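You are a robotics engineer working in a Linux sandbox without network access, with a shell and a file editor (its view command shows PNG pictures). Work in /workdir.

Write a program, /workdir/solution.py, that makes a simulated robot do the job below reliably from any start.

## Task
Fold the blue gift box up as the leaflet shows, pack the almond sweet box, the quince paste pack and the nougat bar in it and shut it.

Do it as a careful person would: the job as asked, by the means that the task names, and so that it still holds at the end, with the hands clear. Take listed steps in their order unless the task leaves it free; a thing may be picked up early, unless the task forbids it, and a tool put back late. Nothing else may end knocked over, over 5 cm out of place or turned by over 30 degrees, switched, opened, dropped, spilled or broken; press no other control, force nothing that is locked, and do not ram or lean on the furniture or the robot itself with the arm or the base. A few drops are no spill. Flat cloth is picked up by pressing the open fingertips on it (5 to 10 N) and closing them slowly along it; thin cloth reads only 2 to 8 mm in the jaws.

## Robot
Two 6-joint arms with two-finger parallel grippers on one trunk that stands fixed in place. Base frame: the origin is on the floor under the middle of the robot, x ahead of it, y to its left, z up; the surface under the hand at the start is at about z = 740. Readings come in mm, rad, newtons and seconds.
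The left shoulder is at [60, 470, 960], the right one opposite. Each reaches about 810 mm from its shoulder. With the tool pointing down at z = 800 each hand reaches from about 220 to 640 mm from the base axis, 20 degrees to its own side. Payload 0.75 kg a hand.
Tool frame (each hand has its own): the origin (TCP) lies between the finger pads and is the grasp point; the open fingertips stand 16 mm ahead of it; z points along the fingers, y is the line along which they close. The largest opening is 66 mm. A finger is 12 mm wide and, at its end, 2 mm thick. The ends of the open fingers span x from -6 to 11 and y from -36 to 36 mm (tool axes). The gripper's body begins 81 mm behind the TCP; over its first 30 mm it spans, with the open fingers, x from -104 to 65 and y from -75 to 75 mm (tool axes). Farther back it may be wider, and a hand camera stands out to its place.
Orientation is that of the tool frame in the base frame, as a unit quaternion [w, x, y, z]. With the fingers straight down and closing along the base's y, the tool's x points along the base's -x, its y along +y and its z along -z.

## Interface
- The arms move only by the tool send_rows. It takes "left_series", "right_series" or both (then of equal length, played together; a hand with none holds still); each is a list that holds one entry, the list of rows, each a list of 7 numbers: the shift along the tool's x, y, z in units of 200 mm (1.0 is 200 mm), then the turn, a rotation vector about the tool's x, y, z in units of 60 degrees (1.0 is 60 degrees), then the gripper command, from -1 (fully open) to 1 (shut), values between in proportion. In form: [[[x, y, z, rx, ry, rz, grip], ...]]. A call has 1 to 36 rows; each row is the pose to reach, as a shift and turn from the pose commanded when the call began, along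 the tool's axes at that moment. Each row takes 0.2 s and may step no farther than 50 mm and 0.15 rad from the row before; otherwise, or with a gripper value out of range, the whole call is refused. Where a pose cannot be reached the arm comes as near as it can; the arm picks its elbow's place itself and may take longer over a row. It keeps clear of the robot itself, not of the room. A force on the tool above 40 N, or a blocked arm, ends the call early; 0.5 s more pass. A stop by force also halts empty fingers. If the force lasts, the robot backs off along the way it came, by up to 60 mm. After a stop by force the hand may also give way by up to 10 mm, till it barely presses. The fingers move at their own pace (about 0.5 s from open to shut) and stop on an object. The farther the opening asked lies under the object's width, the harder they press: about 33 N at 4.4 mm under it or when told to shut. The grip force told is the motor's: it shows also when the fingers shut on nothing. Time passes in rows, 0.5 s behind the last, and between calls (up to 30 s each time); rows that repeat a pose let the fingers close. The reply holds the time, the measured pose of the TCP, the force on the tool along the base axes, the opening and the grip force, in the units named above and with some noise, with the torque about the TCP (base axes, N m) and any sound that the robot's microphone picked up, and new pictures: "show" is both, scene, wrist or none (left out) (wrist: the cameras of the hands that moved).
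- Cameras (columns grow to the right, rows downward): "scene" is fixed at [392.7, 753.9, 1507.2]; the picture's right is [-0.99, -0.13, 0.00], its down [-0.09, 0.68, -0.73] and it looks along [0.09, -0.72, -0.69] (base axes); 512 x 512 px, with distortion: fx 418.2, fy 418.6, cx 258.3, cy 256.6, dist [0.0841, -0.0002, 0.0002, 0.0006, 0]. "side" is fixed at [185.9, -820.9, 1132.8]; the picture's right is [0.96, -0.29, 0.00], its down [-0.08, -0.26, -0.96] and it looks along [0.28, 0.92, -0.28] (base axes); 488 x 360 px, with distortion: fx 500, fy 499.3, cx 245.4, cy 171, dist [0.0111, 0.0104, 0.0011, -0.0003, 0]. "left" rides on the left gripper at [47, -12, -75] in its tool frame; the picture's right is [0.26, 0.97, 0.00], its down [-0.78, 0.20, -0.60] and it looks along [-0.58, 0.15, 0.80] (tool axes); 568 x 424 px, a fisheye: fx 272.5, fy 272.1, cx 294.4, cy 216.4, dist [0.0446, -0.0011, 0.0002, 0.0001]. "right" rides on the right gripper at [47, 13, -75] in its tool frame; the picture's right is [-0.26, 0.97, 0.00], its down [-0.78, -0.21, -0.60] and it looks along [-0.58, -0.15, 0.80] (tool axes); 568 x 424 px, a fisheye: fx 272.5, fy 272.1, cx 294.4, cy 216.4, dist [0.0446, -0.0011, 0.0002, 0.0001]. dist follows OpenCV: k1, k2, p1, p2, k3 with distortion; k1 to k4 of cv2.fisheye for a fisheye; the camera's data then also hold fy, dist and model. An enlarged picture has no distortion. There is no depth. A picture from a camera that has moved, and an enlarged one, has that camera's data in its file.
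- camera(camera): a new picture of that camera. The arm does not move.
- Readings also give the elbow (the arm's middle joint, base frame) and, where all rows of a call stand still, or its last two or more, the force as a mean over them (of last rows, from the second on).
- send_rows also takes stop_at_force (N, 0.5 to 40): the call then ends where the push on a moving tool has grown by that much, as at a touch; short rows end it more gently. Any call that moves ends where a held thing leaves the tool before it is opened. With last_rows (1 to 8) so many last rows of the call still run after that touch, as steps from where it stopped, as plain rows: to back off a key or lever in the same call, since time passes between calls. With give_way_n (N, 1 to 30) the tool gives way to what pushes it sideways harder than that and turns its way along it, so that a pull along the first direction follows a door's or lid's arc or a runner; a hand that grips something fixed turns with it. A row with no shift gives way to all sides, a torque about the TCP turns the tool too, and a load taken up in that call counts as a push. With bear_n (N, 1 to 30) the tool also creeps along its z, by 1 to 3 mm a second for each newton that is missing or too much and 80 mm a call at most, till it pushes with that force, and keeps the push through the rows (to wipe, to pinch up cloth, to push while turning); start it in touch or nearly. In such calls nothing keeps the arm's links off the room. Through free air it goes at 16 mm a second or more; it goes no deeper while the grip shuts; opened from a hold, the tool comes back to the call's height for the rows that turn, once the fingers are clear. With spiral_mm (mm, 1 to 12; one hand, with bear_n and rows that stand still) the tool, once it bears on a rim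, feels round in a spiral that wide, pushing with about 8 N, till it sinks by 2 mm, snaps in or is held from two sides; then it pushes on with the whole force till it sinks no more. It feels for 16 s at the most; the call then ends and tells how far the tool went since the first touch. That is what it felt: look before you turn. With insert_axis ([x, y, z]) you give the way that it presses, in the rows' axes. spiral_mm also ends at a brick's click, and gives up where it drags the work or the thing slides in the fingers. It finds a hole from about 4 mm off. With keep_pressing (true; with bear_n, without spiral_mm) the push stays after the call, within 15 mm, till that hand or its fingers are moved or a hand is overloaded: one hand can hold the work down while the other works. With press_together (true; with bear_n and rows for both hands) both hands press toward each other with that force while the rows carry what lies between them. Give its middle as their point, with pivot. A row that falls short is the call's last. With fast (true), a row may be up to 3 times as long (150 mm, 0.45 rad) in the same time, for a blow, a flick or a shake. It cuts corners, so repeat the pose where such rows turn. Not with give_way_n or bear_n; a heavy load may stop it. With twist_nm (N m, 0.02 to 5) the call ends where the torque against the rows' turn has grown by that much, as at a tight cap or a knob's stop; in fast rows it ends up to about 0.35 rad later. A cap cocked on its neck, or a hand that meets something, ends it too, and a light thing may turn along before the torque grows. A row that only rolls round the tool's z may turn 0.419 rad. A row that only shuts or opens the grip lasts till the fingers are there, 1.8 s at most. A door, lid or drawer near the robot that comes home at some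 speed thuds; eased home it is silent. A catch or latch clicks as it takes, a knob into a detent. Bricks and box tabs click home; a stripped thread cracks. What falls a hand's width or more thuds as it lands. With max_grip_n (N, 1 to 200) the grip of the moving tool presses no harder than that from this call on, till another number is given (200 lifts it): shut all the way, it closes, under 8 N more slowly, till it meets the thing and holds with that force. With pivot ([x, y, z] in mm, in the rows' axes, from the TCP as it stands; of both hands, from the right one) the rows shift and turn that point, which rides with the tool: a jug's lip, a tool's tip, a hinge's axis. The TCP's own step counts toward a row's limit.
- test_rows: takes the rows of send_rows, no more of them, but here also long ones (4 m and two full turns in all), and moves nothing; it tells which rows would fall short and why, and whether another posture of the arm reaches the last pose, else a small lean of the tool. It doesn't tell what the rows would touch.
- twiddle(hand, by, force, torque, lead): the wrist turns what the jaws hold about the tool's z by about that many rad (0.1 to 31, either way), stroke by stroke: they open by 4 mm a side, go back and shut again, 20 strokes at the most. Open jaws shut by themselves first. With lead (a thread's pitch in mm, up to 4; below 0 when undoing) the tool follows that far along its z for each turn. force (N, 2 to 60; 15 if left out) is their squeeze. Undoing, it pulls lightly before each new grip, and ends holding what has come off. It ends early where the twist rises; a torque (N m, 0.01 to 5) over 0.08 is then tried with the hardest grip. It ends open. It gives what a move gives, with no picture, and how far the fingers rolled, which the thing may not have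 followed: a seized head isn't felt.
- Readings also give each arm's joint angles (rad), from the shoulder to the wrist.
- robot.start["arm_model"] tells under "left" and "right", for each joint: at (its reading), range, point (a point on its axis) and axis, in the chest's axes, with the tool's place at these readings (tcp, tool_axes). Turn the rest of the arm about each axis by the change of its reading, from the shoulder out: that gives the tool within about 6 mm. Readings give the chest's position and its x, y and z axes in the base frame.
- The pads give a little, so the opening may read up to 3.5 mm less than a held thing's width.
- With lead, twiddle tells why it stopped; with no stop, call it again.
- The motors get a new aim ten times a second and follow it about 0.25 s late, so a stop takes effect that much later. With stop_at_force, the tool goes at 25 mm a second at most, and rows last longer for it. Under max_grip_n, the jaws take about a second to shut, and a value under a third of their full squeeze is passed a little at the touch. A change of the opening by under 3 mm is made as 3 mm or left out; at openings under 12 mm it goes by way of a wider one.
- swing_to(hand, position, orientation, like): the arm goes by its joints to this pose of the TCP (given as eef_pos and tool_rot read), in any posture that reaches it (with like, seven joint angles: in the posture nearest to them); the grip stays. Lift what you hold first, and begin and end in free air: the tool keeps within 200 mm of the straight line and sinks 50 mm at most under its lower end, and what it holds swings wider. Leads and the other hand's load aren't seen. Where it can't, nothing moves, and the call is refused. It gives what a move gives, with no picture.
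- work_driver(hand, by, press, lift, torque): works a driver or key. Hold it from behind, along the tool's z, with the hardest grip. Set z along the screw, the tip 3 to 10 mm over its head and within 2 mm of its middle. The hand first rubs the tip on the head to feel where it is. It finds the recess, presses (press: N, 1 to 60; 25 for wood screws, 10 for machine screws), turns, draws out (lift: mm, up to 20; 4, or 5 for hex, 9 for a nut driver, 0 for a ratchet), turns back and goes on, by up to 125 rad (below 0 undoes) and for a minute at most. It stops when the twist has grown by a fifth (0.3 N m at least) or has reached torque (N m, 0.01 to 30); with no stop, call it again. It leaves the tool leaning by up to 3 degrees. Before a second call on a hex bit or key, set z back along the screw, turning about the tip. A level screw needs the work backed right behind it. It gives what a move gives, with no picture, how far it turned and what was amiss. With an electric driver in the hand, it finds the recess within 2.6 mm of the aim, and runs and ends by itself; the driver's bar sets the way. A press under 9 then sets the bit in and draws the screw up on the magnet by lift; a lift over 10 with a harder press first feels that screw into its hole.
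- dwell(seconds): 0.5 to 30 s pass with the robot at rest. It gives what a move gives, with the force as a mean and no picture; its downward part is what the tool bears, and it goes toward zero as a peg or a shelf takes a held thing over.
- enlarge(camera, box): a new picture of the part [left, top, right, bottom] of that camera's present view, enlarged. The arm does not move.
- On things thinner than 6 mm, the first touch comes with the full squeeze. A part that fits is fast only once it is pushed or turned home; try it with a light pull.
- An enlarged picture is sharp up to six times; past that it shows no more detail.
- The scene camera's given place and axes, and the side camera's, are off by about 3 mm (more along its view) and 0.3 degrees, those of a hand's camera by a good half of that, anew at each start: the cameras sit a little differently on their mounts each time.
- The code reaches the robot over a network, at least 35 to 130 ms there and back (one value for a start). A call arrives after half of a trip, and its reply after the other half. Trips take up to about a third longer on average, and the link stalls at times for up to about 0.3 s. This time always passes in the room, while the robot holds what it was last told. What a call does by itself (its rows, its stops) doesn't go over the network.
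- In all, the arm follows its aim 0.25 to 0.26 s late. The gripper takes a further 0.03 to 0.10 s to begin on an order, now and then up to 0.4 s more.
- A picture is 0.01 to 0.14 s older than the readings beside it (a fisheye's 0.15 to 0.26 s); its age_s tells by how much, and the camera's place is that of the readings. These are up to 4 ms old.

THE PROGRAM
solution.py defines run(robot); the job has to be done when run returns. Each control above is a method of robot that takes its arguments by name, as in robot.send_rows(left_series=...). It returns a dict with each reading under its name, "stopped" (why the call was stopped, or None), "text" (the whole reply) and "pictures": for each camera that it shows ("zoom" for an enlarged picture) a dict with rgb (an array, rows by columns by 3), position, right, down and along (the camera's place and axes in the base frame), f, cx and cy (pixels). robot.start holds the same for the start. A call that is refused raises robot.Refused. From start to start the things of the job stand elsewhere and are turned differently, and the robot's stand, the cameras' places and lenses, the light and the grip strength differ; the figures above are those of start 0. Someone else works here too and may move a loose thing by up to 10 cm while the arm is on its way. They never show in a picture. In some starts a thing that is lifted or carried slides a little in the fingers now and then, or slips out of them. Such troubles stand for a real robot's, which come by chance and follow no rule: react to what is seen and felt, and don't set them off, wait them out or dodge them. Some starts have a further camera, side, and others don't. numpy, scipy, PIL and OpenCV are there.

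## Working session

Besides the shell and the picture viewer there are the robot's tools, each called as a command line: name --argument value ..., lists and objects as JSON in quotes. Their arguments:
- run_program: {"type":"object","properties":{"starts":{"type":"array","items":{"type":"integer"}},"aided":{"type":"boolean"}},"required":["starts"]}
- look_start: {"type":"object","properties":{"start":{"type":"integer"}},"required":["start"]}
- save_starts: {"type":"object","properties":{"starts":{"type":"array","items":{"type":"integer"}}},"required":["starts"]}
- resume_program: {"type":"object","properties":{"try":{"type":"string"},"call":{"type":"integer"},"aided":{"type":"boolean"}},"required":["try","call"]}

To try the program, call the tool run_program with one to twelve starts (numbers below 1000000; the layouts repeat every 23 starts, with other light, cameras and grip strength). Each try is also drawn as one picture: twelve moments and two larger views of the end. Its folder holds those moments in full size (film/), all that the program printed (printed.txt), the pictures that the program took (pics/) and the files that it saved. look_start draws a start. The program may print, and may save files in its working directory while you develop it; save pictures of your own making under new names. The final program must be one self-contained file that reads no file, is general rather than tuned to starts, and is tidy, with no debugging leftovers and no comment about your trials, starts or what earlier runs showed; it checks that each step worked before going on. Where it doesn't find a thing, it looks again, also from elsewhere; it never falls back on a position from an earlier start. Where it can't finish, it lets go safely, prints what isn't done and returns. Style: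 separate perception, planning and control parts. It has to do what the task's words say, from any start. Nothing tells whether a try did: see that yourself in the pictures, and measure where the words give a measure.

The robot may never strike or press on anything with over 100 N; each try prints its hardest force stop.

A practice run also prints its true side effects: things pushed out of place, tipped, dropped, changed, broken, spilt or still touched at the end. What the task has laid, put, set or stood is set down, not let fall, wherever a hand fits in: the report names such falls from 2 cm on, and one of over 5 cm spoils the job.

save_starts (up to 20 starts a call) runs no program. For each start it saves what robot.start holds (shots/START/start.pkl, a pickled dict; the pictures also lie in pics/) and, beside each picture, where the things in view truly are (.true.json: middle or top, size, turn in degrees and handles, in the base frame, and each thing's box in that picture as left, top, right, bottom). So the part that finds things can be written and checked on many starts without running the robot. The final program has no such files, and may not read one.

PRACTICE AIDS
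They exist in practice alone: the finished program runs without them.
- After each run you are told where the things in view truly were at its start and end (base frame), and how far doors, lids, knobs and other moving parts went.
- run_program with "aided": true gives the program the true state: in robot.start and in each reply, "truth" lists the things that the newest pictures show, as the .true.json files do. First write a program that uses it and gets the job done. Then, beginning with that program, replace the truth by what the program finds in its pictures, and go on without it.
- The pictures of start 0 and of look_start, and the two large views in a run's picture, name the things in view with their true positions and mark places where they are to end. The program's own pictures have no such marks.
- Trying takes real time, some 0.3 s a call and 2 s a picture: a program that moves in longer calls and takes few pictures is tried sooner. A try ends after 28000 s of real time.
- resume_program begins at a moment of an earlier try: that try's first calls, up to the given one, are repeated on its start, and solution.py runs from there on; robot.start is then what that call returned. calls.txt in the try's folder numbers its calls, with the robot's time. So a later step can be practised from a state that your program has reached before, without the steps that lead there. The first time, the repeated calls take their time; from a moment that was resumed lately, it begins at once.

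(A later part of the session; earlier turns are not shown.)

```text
truly, parts that move: blue gift box left outer wall turns from 90 (shut) to 0 (open) degrees: -0 at the start, -0.2 to 0.2 on the way, 0.1 at the end; blue gift box back wall turns from 90 (shut) to 0 (open) degrees: -0 at the start, -0.1 to -0 on the way, -0 at the end; blue gift box left back ear turns from 90 (shut) to 0 (open) degrees: 0 at the start, 0 to 0.4 on the way, 0.4 at the end; blue gift box left wall top turns from 90 (shut) to 0 (open) degrees: -0 at the start, -1.2 to 1.4 on the way, -0.6 at the end; blue gift box front wall turns from 90 (shut) to 0 (open) degrees: 0 at the start, 0 to 0.2 on the way, 0.2 at the end; blue gift box left front ear turns from 90 (shut) to 0 (open) degrees: -0 at the start, -0 to 0.2 on the way, 0.2 at the end; blue gift box left inner wall turns from 90 (shut) to 0 (open) degrees: -0 at the start, -0 to 57.2 on the way, 23.9 at the end; blue gift box right outer wall turns from 90 (shut) to 0 (open) degrees: -0 at the start, -0.2 to 0.2 on the way, 0.1 at the end
stage 1 ["Trying to fold the panel 'front': the box seems to have been moved", 'TROUBLE the box cannot be brought to where the hands reach it']

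start 22: the program ran to its end; ended at 1156 s after 547 calls; force stops 0; side effects: none; picture: runs/074_start22/film.png
truly, at the start (base frame, mm): blue gift box middle [345.0, 209.0, 741.0], turned -53.0 degrees; almond sweet box middle [324.0, -103.0, 761.0], turned 75.0 degrees; blue gift box inside top [348.0, 211.0, 743.0], turned -53.0 degrees; quince paste pack middle [406.0, -130.0, 761.0], turned 66.0 degrees; nougat bar middle [482.0, -155.0, 762.0], turned 76.0 degrees; blue gift box back wall middle [415.0, 262.0, 741.0], turned to -0.0 degrees (shut 90.0, open 0.0); blue gift box front wall middle [275.0, 156.0, 741.0], turned to 0.0 degrees (shut 90.0, open 0.0); blue gift box right outer wall middle [417.0, 113.0, 741.0], turned to -0.0 degrees (shut 90.0, open 0.0); blue gift box left outer wall middle [272.0, 305.0, 741.0], turned to -0.0 degrees (shut 90.0, open 0.0); blue gift box right back ear middle [480.0, 174.0, 741.0], turned to 0.0 degrees (shut 90.0, open 0.0); blue gift box left back ear middle [347.0, 349.0, 741.0], turned to 0.0 degrees (shut 90.0, open 0.0); blue gift box right front ear middle [342.0, 69.0, 741.0], turned to -0.0 degrees (shut 90.0, open 0.0); blue gift box right wall top middle [438.0, 86.0, 741.0], turned to 0.0 degrees (shut 90.0, open 0.0); blue gift box lid middle [484.0, 314.0, 741.0], turned to -0.0 degrees (shut 90.0, open 0.0); blue gift box left front ear middle [209.0, 244.0, 741.0], turned to -0.0 degrees (shut 90.0, open 0.0); blue gift box left wall top middle [251.0, 332.0, 741.0], turned to 0.0 degrees (shut 90.0, open 0.0)
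truly, at the end (base frame, mm): blue gift box middle [412.0, 139.0, 741.0], turned -105.0 degrees; almond sweet box middle [324.0, -103.0, 761.0], turned 75.0 degrees; blue gift box inside top [416.0, 138.0, 743.0], turned -105.0 degrees; quince paste pack middle [406.0, -130.0, 761.0], turned 66.0 degrees; nougat bar middle [482.0, -155.0, 762.0], turned 76.0 degrees; blue gift box left inner wall middle [458.0, 316.0, 767.0], turned to 29.7 degrees (shut 90.0, open 0.0); blue gift box left front ear middle [403.0, 230.0, 772.0], turned to 87.3 degrees (shut 90.0, open 0.0); blue gift box left lid wing middle [523.0, 213.0, 851.0], turned to -0.5 degrees (shut 90.0, open 0.0); blue gift box left wall top middle [451.0, 288.0, 749.0], turned to -1.2 degrees (shut 90.0, open 0.0); blue gift box left outer wall middle [442.0, 255.0, 745.0], turned to 6.6 degrees (shut 90.0, open 0.0); blue gift box left back ear middle [467.0, 218.0, 772.0], turned to 77.6 degrees (shut 90.0, open 0.0); blue gift box front wall middle [357.0, 153.0, 773.0], turned to 90.2 degrees (shut 90.0, open 0.0); blue gift box lid middle [498.0, 116.0, 850.0], turned to -31.2 degrees (shut 90.0, open 0.0); blue gift box tuck flap middle [538.0, 106.0, 922.0], turned to 8.6 degrees (shut 90.0, open 0.0); sweets board middle [401.0, -128.0, 746.0], turned 72.0 degrees; blue gift box back wall middle [467.0, 124.0, 773.0], turned to 88.0 degrees (shut 90.0, open 0.0)
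truly, parts that move: blue gift box back wall turns from 90 (shut) to 0 (open) degrees: -0 at the start, -0.1 to 161.9 on the way, 88 at the end; blue gift box front wall turns from 90 (shut) to 0 (open) degrees: 0 at the start, 0 to 154.4 on the way, 90.2 at the end; blue gift box right outer wall turns from 90 (shut) to 0 (open) degrees: -0 at the start, -0.2 to 90.3 on the way, 89.6 at the end; blue gift box left outer wall turns from 90 (shut) to 0 (open) degrees: -0 at the start, -0.1 to 22.1 on the way, 6.6 at the end; blue gift box right back ear turns from 90 (shut) to 0 (open) degrees: 0 at the start, -76.7 to 149.3 on the way, 89.5 at the end; blue gift box left back ear turns from 90 (shut) to 0 (open) degrees: 0 at the start, -76.7 to 142.4 on the way, 77.6 at the end; blue gift box right front ear turns from 90 (shut) to 0 (open) degrees: -0 at the start, -56.7 to 147.8 on the way, 89.5 at the end; blue gift box right wall top turns from 90 (shut) to 0 (open) degrees: 0 at the start, -1.7 to 94.5 on the way, 90.1 at the end
stage 4 ["TROUBLE could not fold the panel 'left outer'"]
```

```bash
cd /workdir; ls; ls runs | tail -30; wc -l src/*.py
```

```text
__pycache__
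dry.sh
mk.sh
old
pics
runs
shots
solution.py
src
start0
tools
view
x
071_start10
071_start11
071_start12
071_start3
071_start4
071_start5
071_start6
071_start7
071_start8
071_start9
072_start10
072_start12
072_start7
072_start9
073_start10
073_start12
073_start7
073_start9
074_start11
074_start13
074_start14
074_start15
074_start16
074_start17
074_start20
074_start22
074_start3
074_start4
074_start5
074_start6
   309 src/arm.py
   137 src/dev.py
   192 src/geo.py
   116 src/item.py
   549 src/job.py
   393 src/plan.py
   189 src/see.py
   183 src/track.py
   214 src/work.py
  2282 total
```

```bash
cd /workdir; cat src/job.py
```

```text
# ---------------------------------------------------------------- control: the single steps
SETTING_TIME = 10.0  # for which a crease is held overbent, so that it keeps more of the bend


class Steps(Hands):
    """Each step notes the angles that it is going to leave as soon as it is at the panel."""

    def survey(self):
        """Finds the blank, and calibrates both hands on it. Returns whether all views agree."""
        views = []
        for arm in (self.left, self.right):
            self.park(arm.other)
            found = 0
            for index in range(len(SURVEY[arm.name])):
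                self.fly(arm, survey_view(arm.name, index, self.box))
                picture = arm.look()
                seen, weight, share = fit_blank(picture, spot_blank(picture)[0])
                if share > 0.6:
                    views.append((picture, seen, weight))
                    found += 1
                    if len(views) == 1:
                        self.box = levelled(picture.pose @ seen)
            if found < 4:
                return False
        self.park(self.right)
        self.box, misfits = calibrate({"left": self.left, "right": self.right}, views)
        self.stations = stations_for(self.box)
        note("views", len(views), np.array(misfits), self.box[:2, 3], yaw_of(self.box))
        return np.sort(misfits)[-2] < 7

    def pry(self, name):
        """Lifts a flat panel's edge: one fingertip stands on the crease, the other presses on the
        cut edge, and the hand tilts."""
        arm, wide = self.left, min(FULL_GAP, PRYING[name][1] + 5)

        def pose(angle, gap):
            return self.box @ prying(name, wide, angle, gap)

        self.approach(arm, raised(pose(-2.3, wide), 60), raised(pose(-2.3, wide), 8), wide)
        self.angles[name] = 21
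        arm.settle()
        push = arm.bear(pose(-2.3, wide), 25)
        arm.move(pose(-2.3, wide - 4.5), gap=0, push=-push * EZ, stay=6, max_grip_n=9)
        gap = arm.gap
        for start, stop, step, more in ((-2.3, 15, 4, 2), (15, 53, 6, 4), (53, 22, 6, -2)):
            arm.move([pose(a, gap) for a in sweep(start, stop, step=step)], push=-(push + more) * EZ)
        arm.move([pose(22, FULL_GAP)] * 2, gap=FULL_GAP, push=[-push / 2 * EZ, -3 * EZ], max_grip_n=200)
        self.lift_off(arm)

    def raise_front(self):
        arm, at = self.right, self.box @ crease("front", {}, 30)

        def through(force, *keys):
            way = sweep(*keys)
            arm.move([at @ lifting(*key, flip=-1) for key in way], step=9, gap=way[:, 3],
                     push=[at[:3, :3] @ turn(-EY, a)[:3, :3] @ [0, 0, force] for a in way[:, 1]])

        self.hold_down(self.left, pressing([38, 0, CARD], 25, 0, 90))
        start = at @ lifting(68, 4, 30, flip=-1)
        self.approach(arm, raised(start, 10), start, FULL_GAP)
        self.angles.update({"front": 90, "left front ear": -40, "right front ear": -40})
        arm.settle()
        through(0, (68, 4, 30, 66), (51, 5, 34, 66))
        through(2, (51, 5, 34, 66), (48, 45, 42, 66), (48, 100, 42, 40), (48, 136, 45, 26))
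        through(9, (48, 136, 45, 26), (48, 152, 45, 26))
        self.link.wait(1.5 * SETTING_TIME)
        through(0, (48, 148, 45, 26), (50, 75, 42, 40), (90, 70, 42, 40))
        self.park(arm)

    def take_lid(self):
        """Slips a finger under the tuck flap, and on under the lid."""
        arm, gap = self.left, 56
        at = self.box @ crease("tuck", {}, 0)
        self.approach(arm, raised(at @ lifting(66, 4, 50, gap), 10), at @ lifting(66, 4, 50, gap), gap)
        arm.settle()
        arm.move(at @ lifting(42, 5, 50, gap), step=5)
        arm.move(self.box @ under_tuck(15, 22, gap), step=8)
        arm.move([self.box @ under_tuck(tuck, 76, gap) for tuck in (15, 0)], step=8)
        arm.move([self.box @ lid_grip(12, 25) @ frame(pos=[0, 1.5 - g / 2, 0]) for g in (42, 28, 14, 3)],
                 gap=[42, 28, 14, 0], stay=3)
        if not 1 < arm.gap < 6:
            raise Mishap("the jaws have not shut on the lid")

    def raise_back(self):
        """Stands the back wall up by the lid."""
        arm, out = self.left, self.box[:3, 0]

        def through(*keys):
            """Keys are (back wall's angle, lid's slope, pull along the lid, push across the wall, push down)."""
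            way = sweep(*keys)
            arm.move([self.box @ lid_grip(b, s) for b, s in way[:, :2]], step=10,
                     push=[pull * (cd(s) * out + sd(s) * EZ) + push * (cd(b) * EZ - sd(b) * out) - down * EZ
                           for b, s, pull, push, down in way])

        keys = [(12, 25, 0, 0, 0), (35, 35, 3, 1.5, 0), (55, 35, 3, 2, 0), (60, 22, 2, 2, 0), (88, 42, 0, 2.5, 5),
                (102, 56, 0, 1.5, 8)]
        self.hold_down(self.right, pressing([10, 25, CARD], 28, 145, 0))
        back, slope = self.angles["back"], self.angles["back"] + self.angles["lid"]
        if slope < 20 and back < 20:
            self.take_lid()
        else:
            self.approach(arm, self.box @ lid_grip(back, slope, 185), self.box @ lid_grip(back, slope), 50)
            arm.jaws(0, rows=4)
            keys = [(back, slope, 0, 0, 0)] + [key for key in keys if key[0] > min(back, 100)]
        self.angles.update({"back": 90, "lid": -28, "tuck": 11, "left back ear": -40, "right back ear": -40})
        through(*keys)
        self.let_go()
        through(keys[-1], (112, 68, 0, 0.5, 8), (135, 90, 0, 0, 6))
        through((135, 90, 0, 0, 6), (150, 103, 0, 0, 18))
        self.link.wait(1.5 * SETTING_TIME)
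        through((150, 103, 0, 0, 4), (125, 97, 0, 0, 1), (88, 62, 0, 0, 1))
        arm.jaws(30)
        arm.move(self.box @ lid_grip(88, 62, 185), step=20)

    def hold_for(self, side):
        """The right hand holds the box while the left one builds that side."""
        if side == "right":
            self.hold_down(self.right, pressing([-10, 64, CARD], 38, 92, 25))
        else:
            self.hold_front(self.right, 25, 12)

    def fold_ear(self, side, wall, to=148):
        arm, name, wall_angle = self.left, f"{side} {wall} ear", np.clip(self.angles[wall], 80, 88)

        def pose(angle):
            return self.box @ behind_ear(side, wall, wall_angle, angle)[0]

        self.hold_for(side)
        stops = (-62, 10, 45, 90, to)
        self.approach(arm, drawn_back(pose(stops[0]), 100), pose(stops[0]), behind_ear(side, wall, 90, stops[0])[1])
        self.angles[name] = 88
        for way in (sweep(a, b, step=10) for a, b in zip(stops, stops[1:])):
            arm.move([pose(a) for a in way], gap=[behind_ear(side, wall, 90, a)[1] for a in way], step=9)
        self.link.wait(SETTING_TIME)
        aside = frame(pos=SIDE[side] * 20 * self.box[:3, 1]) @ pose(105)
        arm.move([pose(a) for a in sweep(to, 105, step=15)] + [aside], step=15)
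        self.lift_off(arm, 60)

    def expect_flap(self, side, outer, rim, inner):
        self.angles.update({f"{side} outer": outer, f"{side} rim": rim, f"{side} inner": inner})

    def lift_flap(self, side):
        """Bends the outer wall up from under the inner one, so that the flap stays off the table."""
        arm = self.left

        def through(*keys, step=7, speed=12):
            way = sweep(*keys, step=step)
            arm.move([self.box @ under_flap(side, *key) for key in way], gap=way[:, 5], step=speed)

        self.hold_for(side)
        start = [self.box @ astride(side, x, z, 45, 66) for x, z in ((142, 15), (138, 4), (113, 4))]
        self.approach(arm, start[0], start[1], FULL_GAP)
        self.expect_flap(side, 40, 5, 26)
        arm.settle()
        arm.move(start[2], step=6)
        through((0, 0, 15, 20, 45, 66), (30, 8, 28, 20, 45, 66))
        through((30, 8, 28, 20, 45, 66), (60, 15, 35, 22, 40, 66), (90, 22, 42, 24, 30, 50))
        through((90, 22, 42, 24, 30, 50), (35, 5, 25, 22, 45, 66), (25, 0, 10, -15, 45, 66), step=12, speed=20)

    def crease_rim(self, side):
        """Pushes the flap upright by the corner between rim and inner wall, and presses the rim down.

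        Without this, the inner wall's crease takes nearly the whole turn and the tabs stay too high.
        """
        arm = self.left

        def pose(*key):
            return self.box @ butting(side, *key)

        self.hold_for(side)
        self.approach(arm, pose(100, 42, 60), pose(75, 38, 60), 0)
        self.expect_flap(side, 52, 48, 26)
        arm.move([pose(*key) for key in sweep((75, 38, 60), (48, 46, 60), (30, 61, 58), (10, 70.5, 56))], step=10)
        arm.settle()
        keys = [(1.2, 72.8, 50), (-0.5, 72.8, 42), (-2.3, 71.8, 32), (-4, 69.2, 18), (-4.5, 65.5, 0)]
        arm.move([pose(*key) for key in keys], step=3,
                 push=[force * pose(*key)[:3, 2] for key, force in zip(keys, (4, 10, 15, 17, 17))])
        self.link.wait(SETTING_TIME / 2)
        arm.move([arm.goal, pose(0, 75, 0), pose(25, 85, 10), pose(70, 90, 30)], step=15)

    def straddle(self, side, *keys, step=4):
        way = sweep(*keys, step=step)
        self.left.move([self.box @ astride(side, *key) for key in way], gap=way[:, 3], step=10)

    def roll_flap(self, side):
        """One finger stands the outer wall up, the other turns the inner wall down into the box."""
        self.hold_for(side)
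        self.fly(self.left, self.box @ astride(side, 100, 25, 65, 66), gap=FULL_GAP)
        self.expect_flap(side, 90, 85, 95)
        self.straddle(side, (100, 25, 65, 66), (58, 37, 65, 66), (16, 43, 65, 66), (4, 50, 40, 58), (2.5, 55, 15, 54),
                      (2.5, 53, 0, 50), step=6)
        self.straddle(side, (2.5, 53, 0, 50), (2.5, 54, 0, 24), (2.5, 44, 0, 22), (2.5, 38, 0, 24), (2.5, 17, 0, 35))
        self.draw_tabs_in(side)

    def pinch_wall(self, side):
        """Takes a side wall again whose tabs have not found their slots."""
        self.hold_for(side)
        self.fly(self.left, self.box @ astride(side, 12, 78, 0, 44), gap=44)
        self.straddle(side, (12, 78, 0, 44), (12, 30, 0, 44), (2.5, 17, 0, 35), step=8)
        self.draw_tabs_in(side)

    def draw_tabs_in(self, side):
        """The jaws close low and without pressing down, lest the tabs jam on the floor. Then they
        slide down the wall in a light pinch, which draws the tabs into their slots."""
        arm = self.left
        self.straddle(side, (2.5, 17, 0, 35), (3.5, 18, -3, 24), (4.5, 20, -5, 14))
        arm.move(self.box @ astride(side, 2.5, 20, -2, 10), gap=0, stay=5, max_grip_n=9)
        note("   pinch", arm.gap)
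        if arm.gap > 3.4 * CARD:
            arm.move(arm.goal, stay=5, max_grip_n=200)
            note("   hard", arm.gap)
        arm.move([self.box @ astride(side, 2.5, z, -2, 10) for z in (17, 10)], push=[-12 * EZ, -16 * EZ], step=3, stay=1,
                 max_grip_n=9)
        note("   down", apply(inv(self.box) @ arm.pose, TIP * EZ), arm.force, arm.gap, arm.squeeze)
        arm.move([self.box @ astride(side, x, z, 0, 26) for x, z in [(10, 14)] * 3 + [(10, 78), (45, 120)]], gap=26,
                 max_grip_n=200)

    def press_rim(self, side):
        """Presses the tabs home."""
        arm = self.left
        over, on = (self.box @ butting(side, -3.5, z, -8, 180) for z in (78, 65))
        self.hold_for(side)
        self.fly(arm, over, gap=0)
        arm.settle(1)
        arm.bear(on, 26)
        arm.move([on, raised(over, 6)])

    def start_wing(self, arm):
        """Bends a wing part of the way in the jaws: a mere push would only swing the lid."""
        lid, name = self.angles["lid"], f"{arm.name} wing"
        now = (lid, self.angles[name])
        self.take(arm, wing_grip(arm.name, *now), gap=60)
        self.angles.update({"lid": -22, name: 52})
        arm.move([self.box @ wing_grip(arm.name, *key) for key in sweep(now, (-18, now[1] + 15), (-16, 96))])
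        self.link.wait(SETTING_TIME / 2)
        arm.move([self.box @ wing_grip(arm.name, *key) for key in sweep((-16, 96), (-22, 52))])
        self.release(arm, 55)

    def fold_wing(self, arm, to):
        """One finger turns the wing forwards while the other goes behind the lid; they pinch it."""
        lid, name, pinch = self.angles["lid"], f"{arm.name} wing", 4.5 + 42 * sd(to)

        def through(*keys, step=7):
            way = sweep(*keys, step=step)
            arm.move([self.box @ behind_wing(arm.name, *key) for key in way], gap=way[:, 4], step=12)

        start = (lid - 3, min(self.angles[name] - 28, 50), 36, 0, 60)
        pose = self.box @ behind_wing(arm.name, *start)
        self.approach(arm, drawn_back(pose, 40), pose, 50)
        self.angles[name] = 88
        through(start, (lid, 60, 35, 0, 66), (lid, 90, 34, 0, 66))
        through((lid, 90, 34, 0, 66), (lid, 125, 38, 0, 50))
        through((lid, 125, 38, 0, 50), (lid + 2, 145, 42, 0, 34), (lid + 4, to, 42, 0, pinch))
        self.link.wait(SETTING_TIME)
        through((lid + 4, to, 42, 0, pinch), (lid - 2, 130, 38, 0, 48), (-31, 100, 37, 0, 62), (-31, 80, 38, 0, 66),
                (-31, 60, 50, 0, 66), step=10)
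        arm.move(drawn_back(arm.goal, 50))

    def fold_tuck(self):
        arm, now = self.left, (self.angles["lid"], self.angles["tuck"])
        self.hold_front(self.right)
        self.take(arm, tuck_grip(*now), gap=FULL_GAP)
        self.angles.update(lid=-22, tuck=48)
        arm.move([self.box @ tuck_grip(*key) for key in sweep(now, (-22, 104))])
        arm.move([self.box @ tuck_grip(*key) for key in sweep((-22, 104), (-22, 52), step=10)])
        self.release(arm, 60)

    def lead_lid(self, pose, *keys, **options):
        """Keys are the arguments of pose, and the push along the lid towards its crease."""
        way = sweep(*keys, step=5)
        self.left.move([self.box @ pose(*key[:-1]) for key in way], gap=way[:, -2], step=10,
                       push=[key[-1] * self.box[:3, :3] @ [sd(key[0]), 0, -cd(key[0])] for key in way], **options)

    def pinch_tuck(self):
        """Bends the tuck, and takes the corner between it and the lid in the jaws. Returns the lid's angle.

        The push on the tuck slides the box unless the lid is nearly upright, or the other hand stops it.
        """
        lid, tuck = self.angles["lid"], self.angles["tuck"]
        at = np.clip(lid + 8, 14, 40)
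        lean = at - 31
        start = (lid - 4, tuck - 14, np.interp(lid, [-34, -18, 10, 55], [19, -2, -14, 0]), 60, 0)
        bent = (np.interp(lid, [-28, 0, 48], [-14, 14, 46]), max(68, tuck), np.interp(lid, [10, 55], [-10, 8]), 60, 2)
        square, acute = (np.clip(lid + 3, at - 9, at + 2), 85, lean + 3, 60, 3), (at - 2, 105, lean + 3, 48, 4)
        if lid > 10:
            self.approach(self.right, drawn_back(self.box @ backstop(), 70), self.box @ backstop(), 0)
            self.holder = self.right
        pose = self.box @ on_tuck(*start[:-1])
        self.approach(self.left, raised(pose, 30), pose, 60)
        self.angles.update(lid=90, tuck=90)
        self.lead_lid(on_tuck, start, bent, square, acute)
        self.lead_lid(on_tuck, acute, (at, 117, lean, 40, 4.5), stay=3, max_grip_n=10)
        if self.holder is None:
            self.box = self.box @ frame(pos=12 * EX)
        else:
            self.right.move(drawn_back(self.right.goal, 70))
            self.holder = None
        return at

    def lead_tuck_in(self):
        """Turns the pinched corner down till the tuck is in the box; pinched harder if it lands on the wall."""
        at = self.pinch_tuck()
        self.lead_lid(on_lid, (at, at - 31, 37, 4.5), (45, 14, 37, 2))
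        for gap in (37, 32):
            self.lead_lid(on_lid, (45, 14, gap, 2), (58, 27, gap, 1), (72, 37, gap, 0))
            if (self.left.pose - self.left.goal)[2, 3] < 9:
                self.lead_lid(on_lid, (72, 37, gap, 0), (77, 22, 46, 0), max_grip_n=200)
                self.lead_lid(on_lid, (77, 22, 46, 0), (78, 12, 66, 0))
                return
            self.lead_lid(on_lid, (72, 37, gap, 0), (58, 27, gap, 1), (45, 14, gap, 2))
        raise Mishap("the lid catches on something")

    def shut_lid(self):
        arm = self.left
        self.make_room(arm)
        if self.angles["lid"] < 68:
            self.lead_tuck_in()
        else:
            self.fly(arm, self.box @ on_lid(60, 12, 66), gap=FULL_GAP)
            self.angles.update(lid=90, tuck=90)
        self.lead_lid(on_lid, (78, 12, 66, 0), (93, 12, 66, 0))
        arm.move(arm.goal, push=-6 * EZ)
        self.link.wait(SETTING_TIME)
        arm.move(raised(arm.goal, 50))
        self.park(self.right)

    def inspect(self, name, place):
        """An item's pose from a close look at a place, or None if it is not near there."""
        arm, size = self.right, ITEMS[name].size
        for pose in item_views(arm.chain, place, size, box_points(self.box, self.angles))[:3]:
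            self.fly(arm, pose, gap=size[1] + 18)
            found = locate_item(arm.look(), name, [place], 110)
            if found is not None:
                return found
        return None

    def find(self, name):
        """Where an item lies, on the board or on the table."""
        for x, y in SEARCH:
            self.fly(self.right, search_view(x, y), gap=FULL_GAP)
            picture = self.right.look()
            score, place = max((spot_item(picture, name, raised(on_table(x, y, 0), height), 200)
                                for height in (BOARD_HEIGHT, 0)), key=lambda found: found[0])
            note("   far", name[0], "%.2f" % score)
            place = self.inspect(name, place) if score > 0.41 and not lies_in(self.box, place) else None
            if place is not None:
                return place
        raise Mishap(f"the {name} is not to be seen")

    def pick(self, name, place):
        """Grips an item and lifts it. Returns the hand's pose for putting it back."""
        arm, size = self.right, ITEMS[name].size
        grip = picking(arm.chain, place, size)
        self.fly(arm, drawn_back(grip, 60), then=[drawn_back(grip, 24)])
        found = locate_item(arm.look(), name, [place], 20)
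        if found is None:
            arm.move(drawn_back(grip, 60))
            found = self.inspect(name, place)
            self.fly(arm, drawn_back(grip, 60))
        if found is None or np.linalg.norm((found - place)[:3, 3]) > 8:
            raise Mishap(f"the {name} has been moved")
        grip = found @ inv(place) @ grip
        arm.move(grip, step=12)
        arm.settle()
        arm.jaws(0, rows=7, max_grip_n=6.5)
        if not self.holds(name):
            raise Mishap(f"the jaws have not shut on the {name}")
        self.contents[name] = frame(pos=[0, PACKED[name][0], CARD])
        arm.move(raised(grip, 60), carrying=True)
        return grip

    def holds(self, name):
        return abs(self.right.gap - ITEMS[name].size[1] + 1) < 6

    def find_in_hand(self, name, held, over):
        """How the item lies in the fingers. The hand is over the box."""
        arm = self.right
        for up, tilt in ((0, 0), (25, 18), (25, -18)):
            if tilt:
                arm.move(raised(over, up) @ turn(EX, tilt), carrying=True)
            picture = arm.look()
            pose = locate_item(picture, name, [picture.tool @ turn(EY, a, 12 * EZ) @ held for a in (0, 12, -12, 24, -24)],
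                               25, (0, 180), tilting=8)
            if pose is not None and self.holds(name):
                self.glance(arm, [apply(pose, item_corners(name, 4))])
                return inv(picture.tool) @ pose
        raise Mishap(f"the {name} has slipped")

    def put_in(self, name):
        """Sets the held item down in the box, allowing for the way it lies in the fingers."""
        arm, size = self.right, ITEMS[name].size
        held = inv(item_grip(size))
        over = raised(self.box @ setting_down(name, held, self.contents), 72)
        self.fly(arm, raised(over, 28), then=[over], carrying=True)
        held = self.find_in_hand(name, held, over)
        goal = self.box @ setting_down(name, held, self.contents)
        arm.move(raised(goal, 66), carrying=True)
        arm.move(raised(goal, 20), step=15, carrying=True)
        arm.settle(1)
        arm.move(goal, step=7, stay=1)
        arm.jaws(size[1] + 5, max_grip_n=200)
        arm.move([drawn_back(goal, 25), raised(drawn_back(goal, 25), 45)], step=15)

    def put_back(self, name, grip):
        arm = self.right
        arm.move(raised(arm.goal, max(0, 130 - arm.height)))
        self.fly(arm, raised(grip, 90), then=[raised(grip, 20)])
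        arm.move(raised(grip, 2), step=7, stay=1)
        arm.jaws(ITEMS[name].size[1] + 18, max_grip_n=200)

    def pack(self, name):
        self.make_room(self.right)
        grip = self.pick(name, self.find(name))
        try:
            self.put_in(name)
        except Mishap:
            if self.holds(name) and self.right.asked_gap == 0:
                self.put_back(name, grip)
            raise
        self.park(self.right)

    def is_packed(self, name):
        """Whether the last look showed a lifted item in the box."""
        if self.contents.pop(name, None) is not None:
            area, place = max((spot_lump(picture, self.box, self.packed_bodies()) for picture in self.pictures),
                              key=lambda found: found[0])
            note("   lump", area, place[:2, 3])
            if area > 900:
                self.contents[name] = place
        return name in self.contents


# ---------------------------------------------------------------- the job
TRIES = 5


class Job(Steps):
    def attempt(self, what, station, step, done, tries=TRIES):
        """Does a step at a station, and looks; again if it is not done."""
        near = 12
        for _ in range(tries):
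            if done():
                return
            try:
                self.bring(station, near)
                near = 12
                step()
                self.look()
            except Mishap as mishap:
                print(f"Trying to {what}: {mishap}")
                near = 2 if isinstance(mishap, OutOfReach) else 12
                self.recover()
        if not done():
            raise Trouble(f"could not {what}")

    def bend(self, name, least, station, step):
        self.attempt(f"fold the panel '{name}'", station, step, lambda: self.angles[name] > least)

    def find_blank(self):
        if not any(self.survey() for _ in range(TRIES)):
            raise Trouble("the flat box is not to be seen")
        self.look()

    def lift_edges(self):
        for name, station in (("left inner", "flaps"), ("right inner", "flaps"), ("front", "ends"), ("tuck", "ends")):
            self.bend(name, 11, station, lambda: self.pry(name))

    def raise_walls(self):
        self.bend("front", 85, "ends", self.raise_front)
        self.bend("back", 84, "back", self.raise_back)

    def build_side(self, side):
        outer, rim, inner = (f"{side} {part}" for part in ("outer", "rim", "inner"))
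        clicks, history = self.link.clicks, [None]

        def curl():
            return self.angles[rim] + self.angles[inner]

        def rolled_in():
            return self.angles[outer] > 78 and curl() > 155

        def next_step():
            if self.link.clicks > clicks and history[-1] != self.press_rim:
                step = self.press_rim
            elif rolled_in():
                step = self.press_rim if history[-1] == self.pinch_wall else self.pinch_wall
            elif history[-1] == self.crease_rim and curl() > (66 if history.count(self.crease_rim) < 2 else 50):
                step = self.roll_flap
            else:
                step = self.crease_rim
            step(side)
            history.append(step)

        for wall in ("back", "front"):
            self.bend(f"{side} {wall} ear", 70, side, lambda: self.fold_ear(side, wall))
        self.bend(outer, 25, side, lambda: self.lift_flap(side))
        self.attempt(f"roll the {side} inner wall in till its tabs click", side, next_step,
                     lambda: history[-1] == self.press_rim and self.link.clicks > clicks and rolled_in(), 3 * TRIES)
        built = dict.fromkeys((outer, rim, inner, f"{side} front ear", f"{side} back ear", "front", "back"), 90.0)
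        self.locked.update(built)
        self.angles.update(built)
        self.seen.update(built)

    def pack_items(self):
        for name in ITEMS:
            self.attempt(f"pack the {name}", "packing", lambda: self.pack(name), lambda: self.is_packed(name))

    def fold_lid_flaps(self):
        def wing(arm):
            name = f"{arm.name} wing"
            self.hold_front(arm.other)
            if self.angles[name] < 35:
                self.start_wing(arm)
            self.fold_wing(arm, 159 if self.seen[name] < 65 else 161)
            if arm is self.right:
                self.park(arm)

        self.bend("right wing", 87, "lid", lambda: wing(self.right))
        self.bend("tuck", 35, "lid", self.fold_tuck)
        self.bend("left wing", 87, "lid", lambda: wing(self.left))

    def shut(self):
        self.bend("lid", 84, "lid", self.shut_lid)

    def stages(self):
        return [("find the flat box", self.find_blank),
                ("lift the edges of its flaps", self.lift_edges),
                ("raise its front and back walls", self.raise_walls),
                ("build its right side", lambda: self.build_side("right")),
                ("build its left side", lambda: self.build_side("left")),
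                ("pack the sweets", self.pack_items),
                ("fold the lid's wings and tuck flap", self.fold_lid_flaps),
                ("shut the lid", self.shut)]


def run(robot):
    job = Job(robot)
    stages = job.stages()
    for index, (_, stage) in enumerate(stages):
        try:
            stage()
        except (Mishap, Trouble) as trouble:
            job.give_up()
            print(f"Stopped: {trouble}. Not done: {', '.join(what for what, _ in stages[index:])}.")
            return
    job.clear_hands()
    print("The box is folded, packed and shut.")
```

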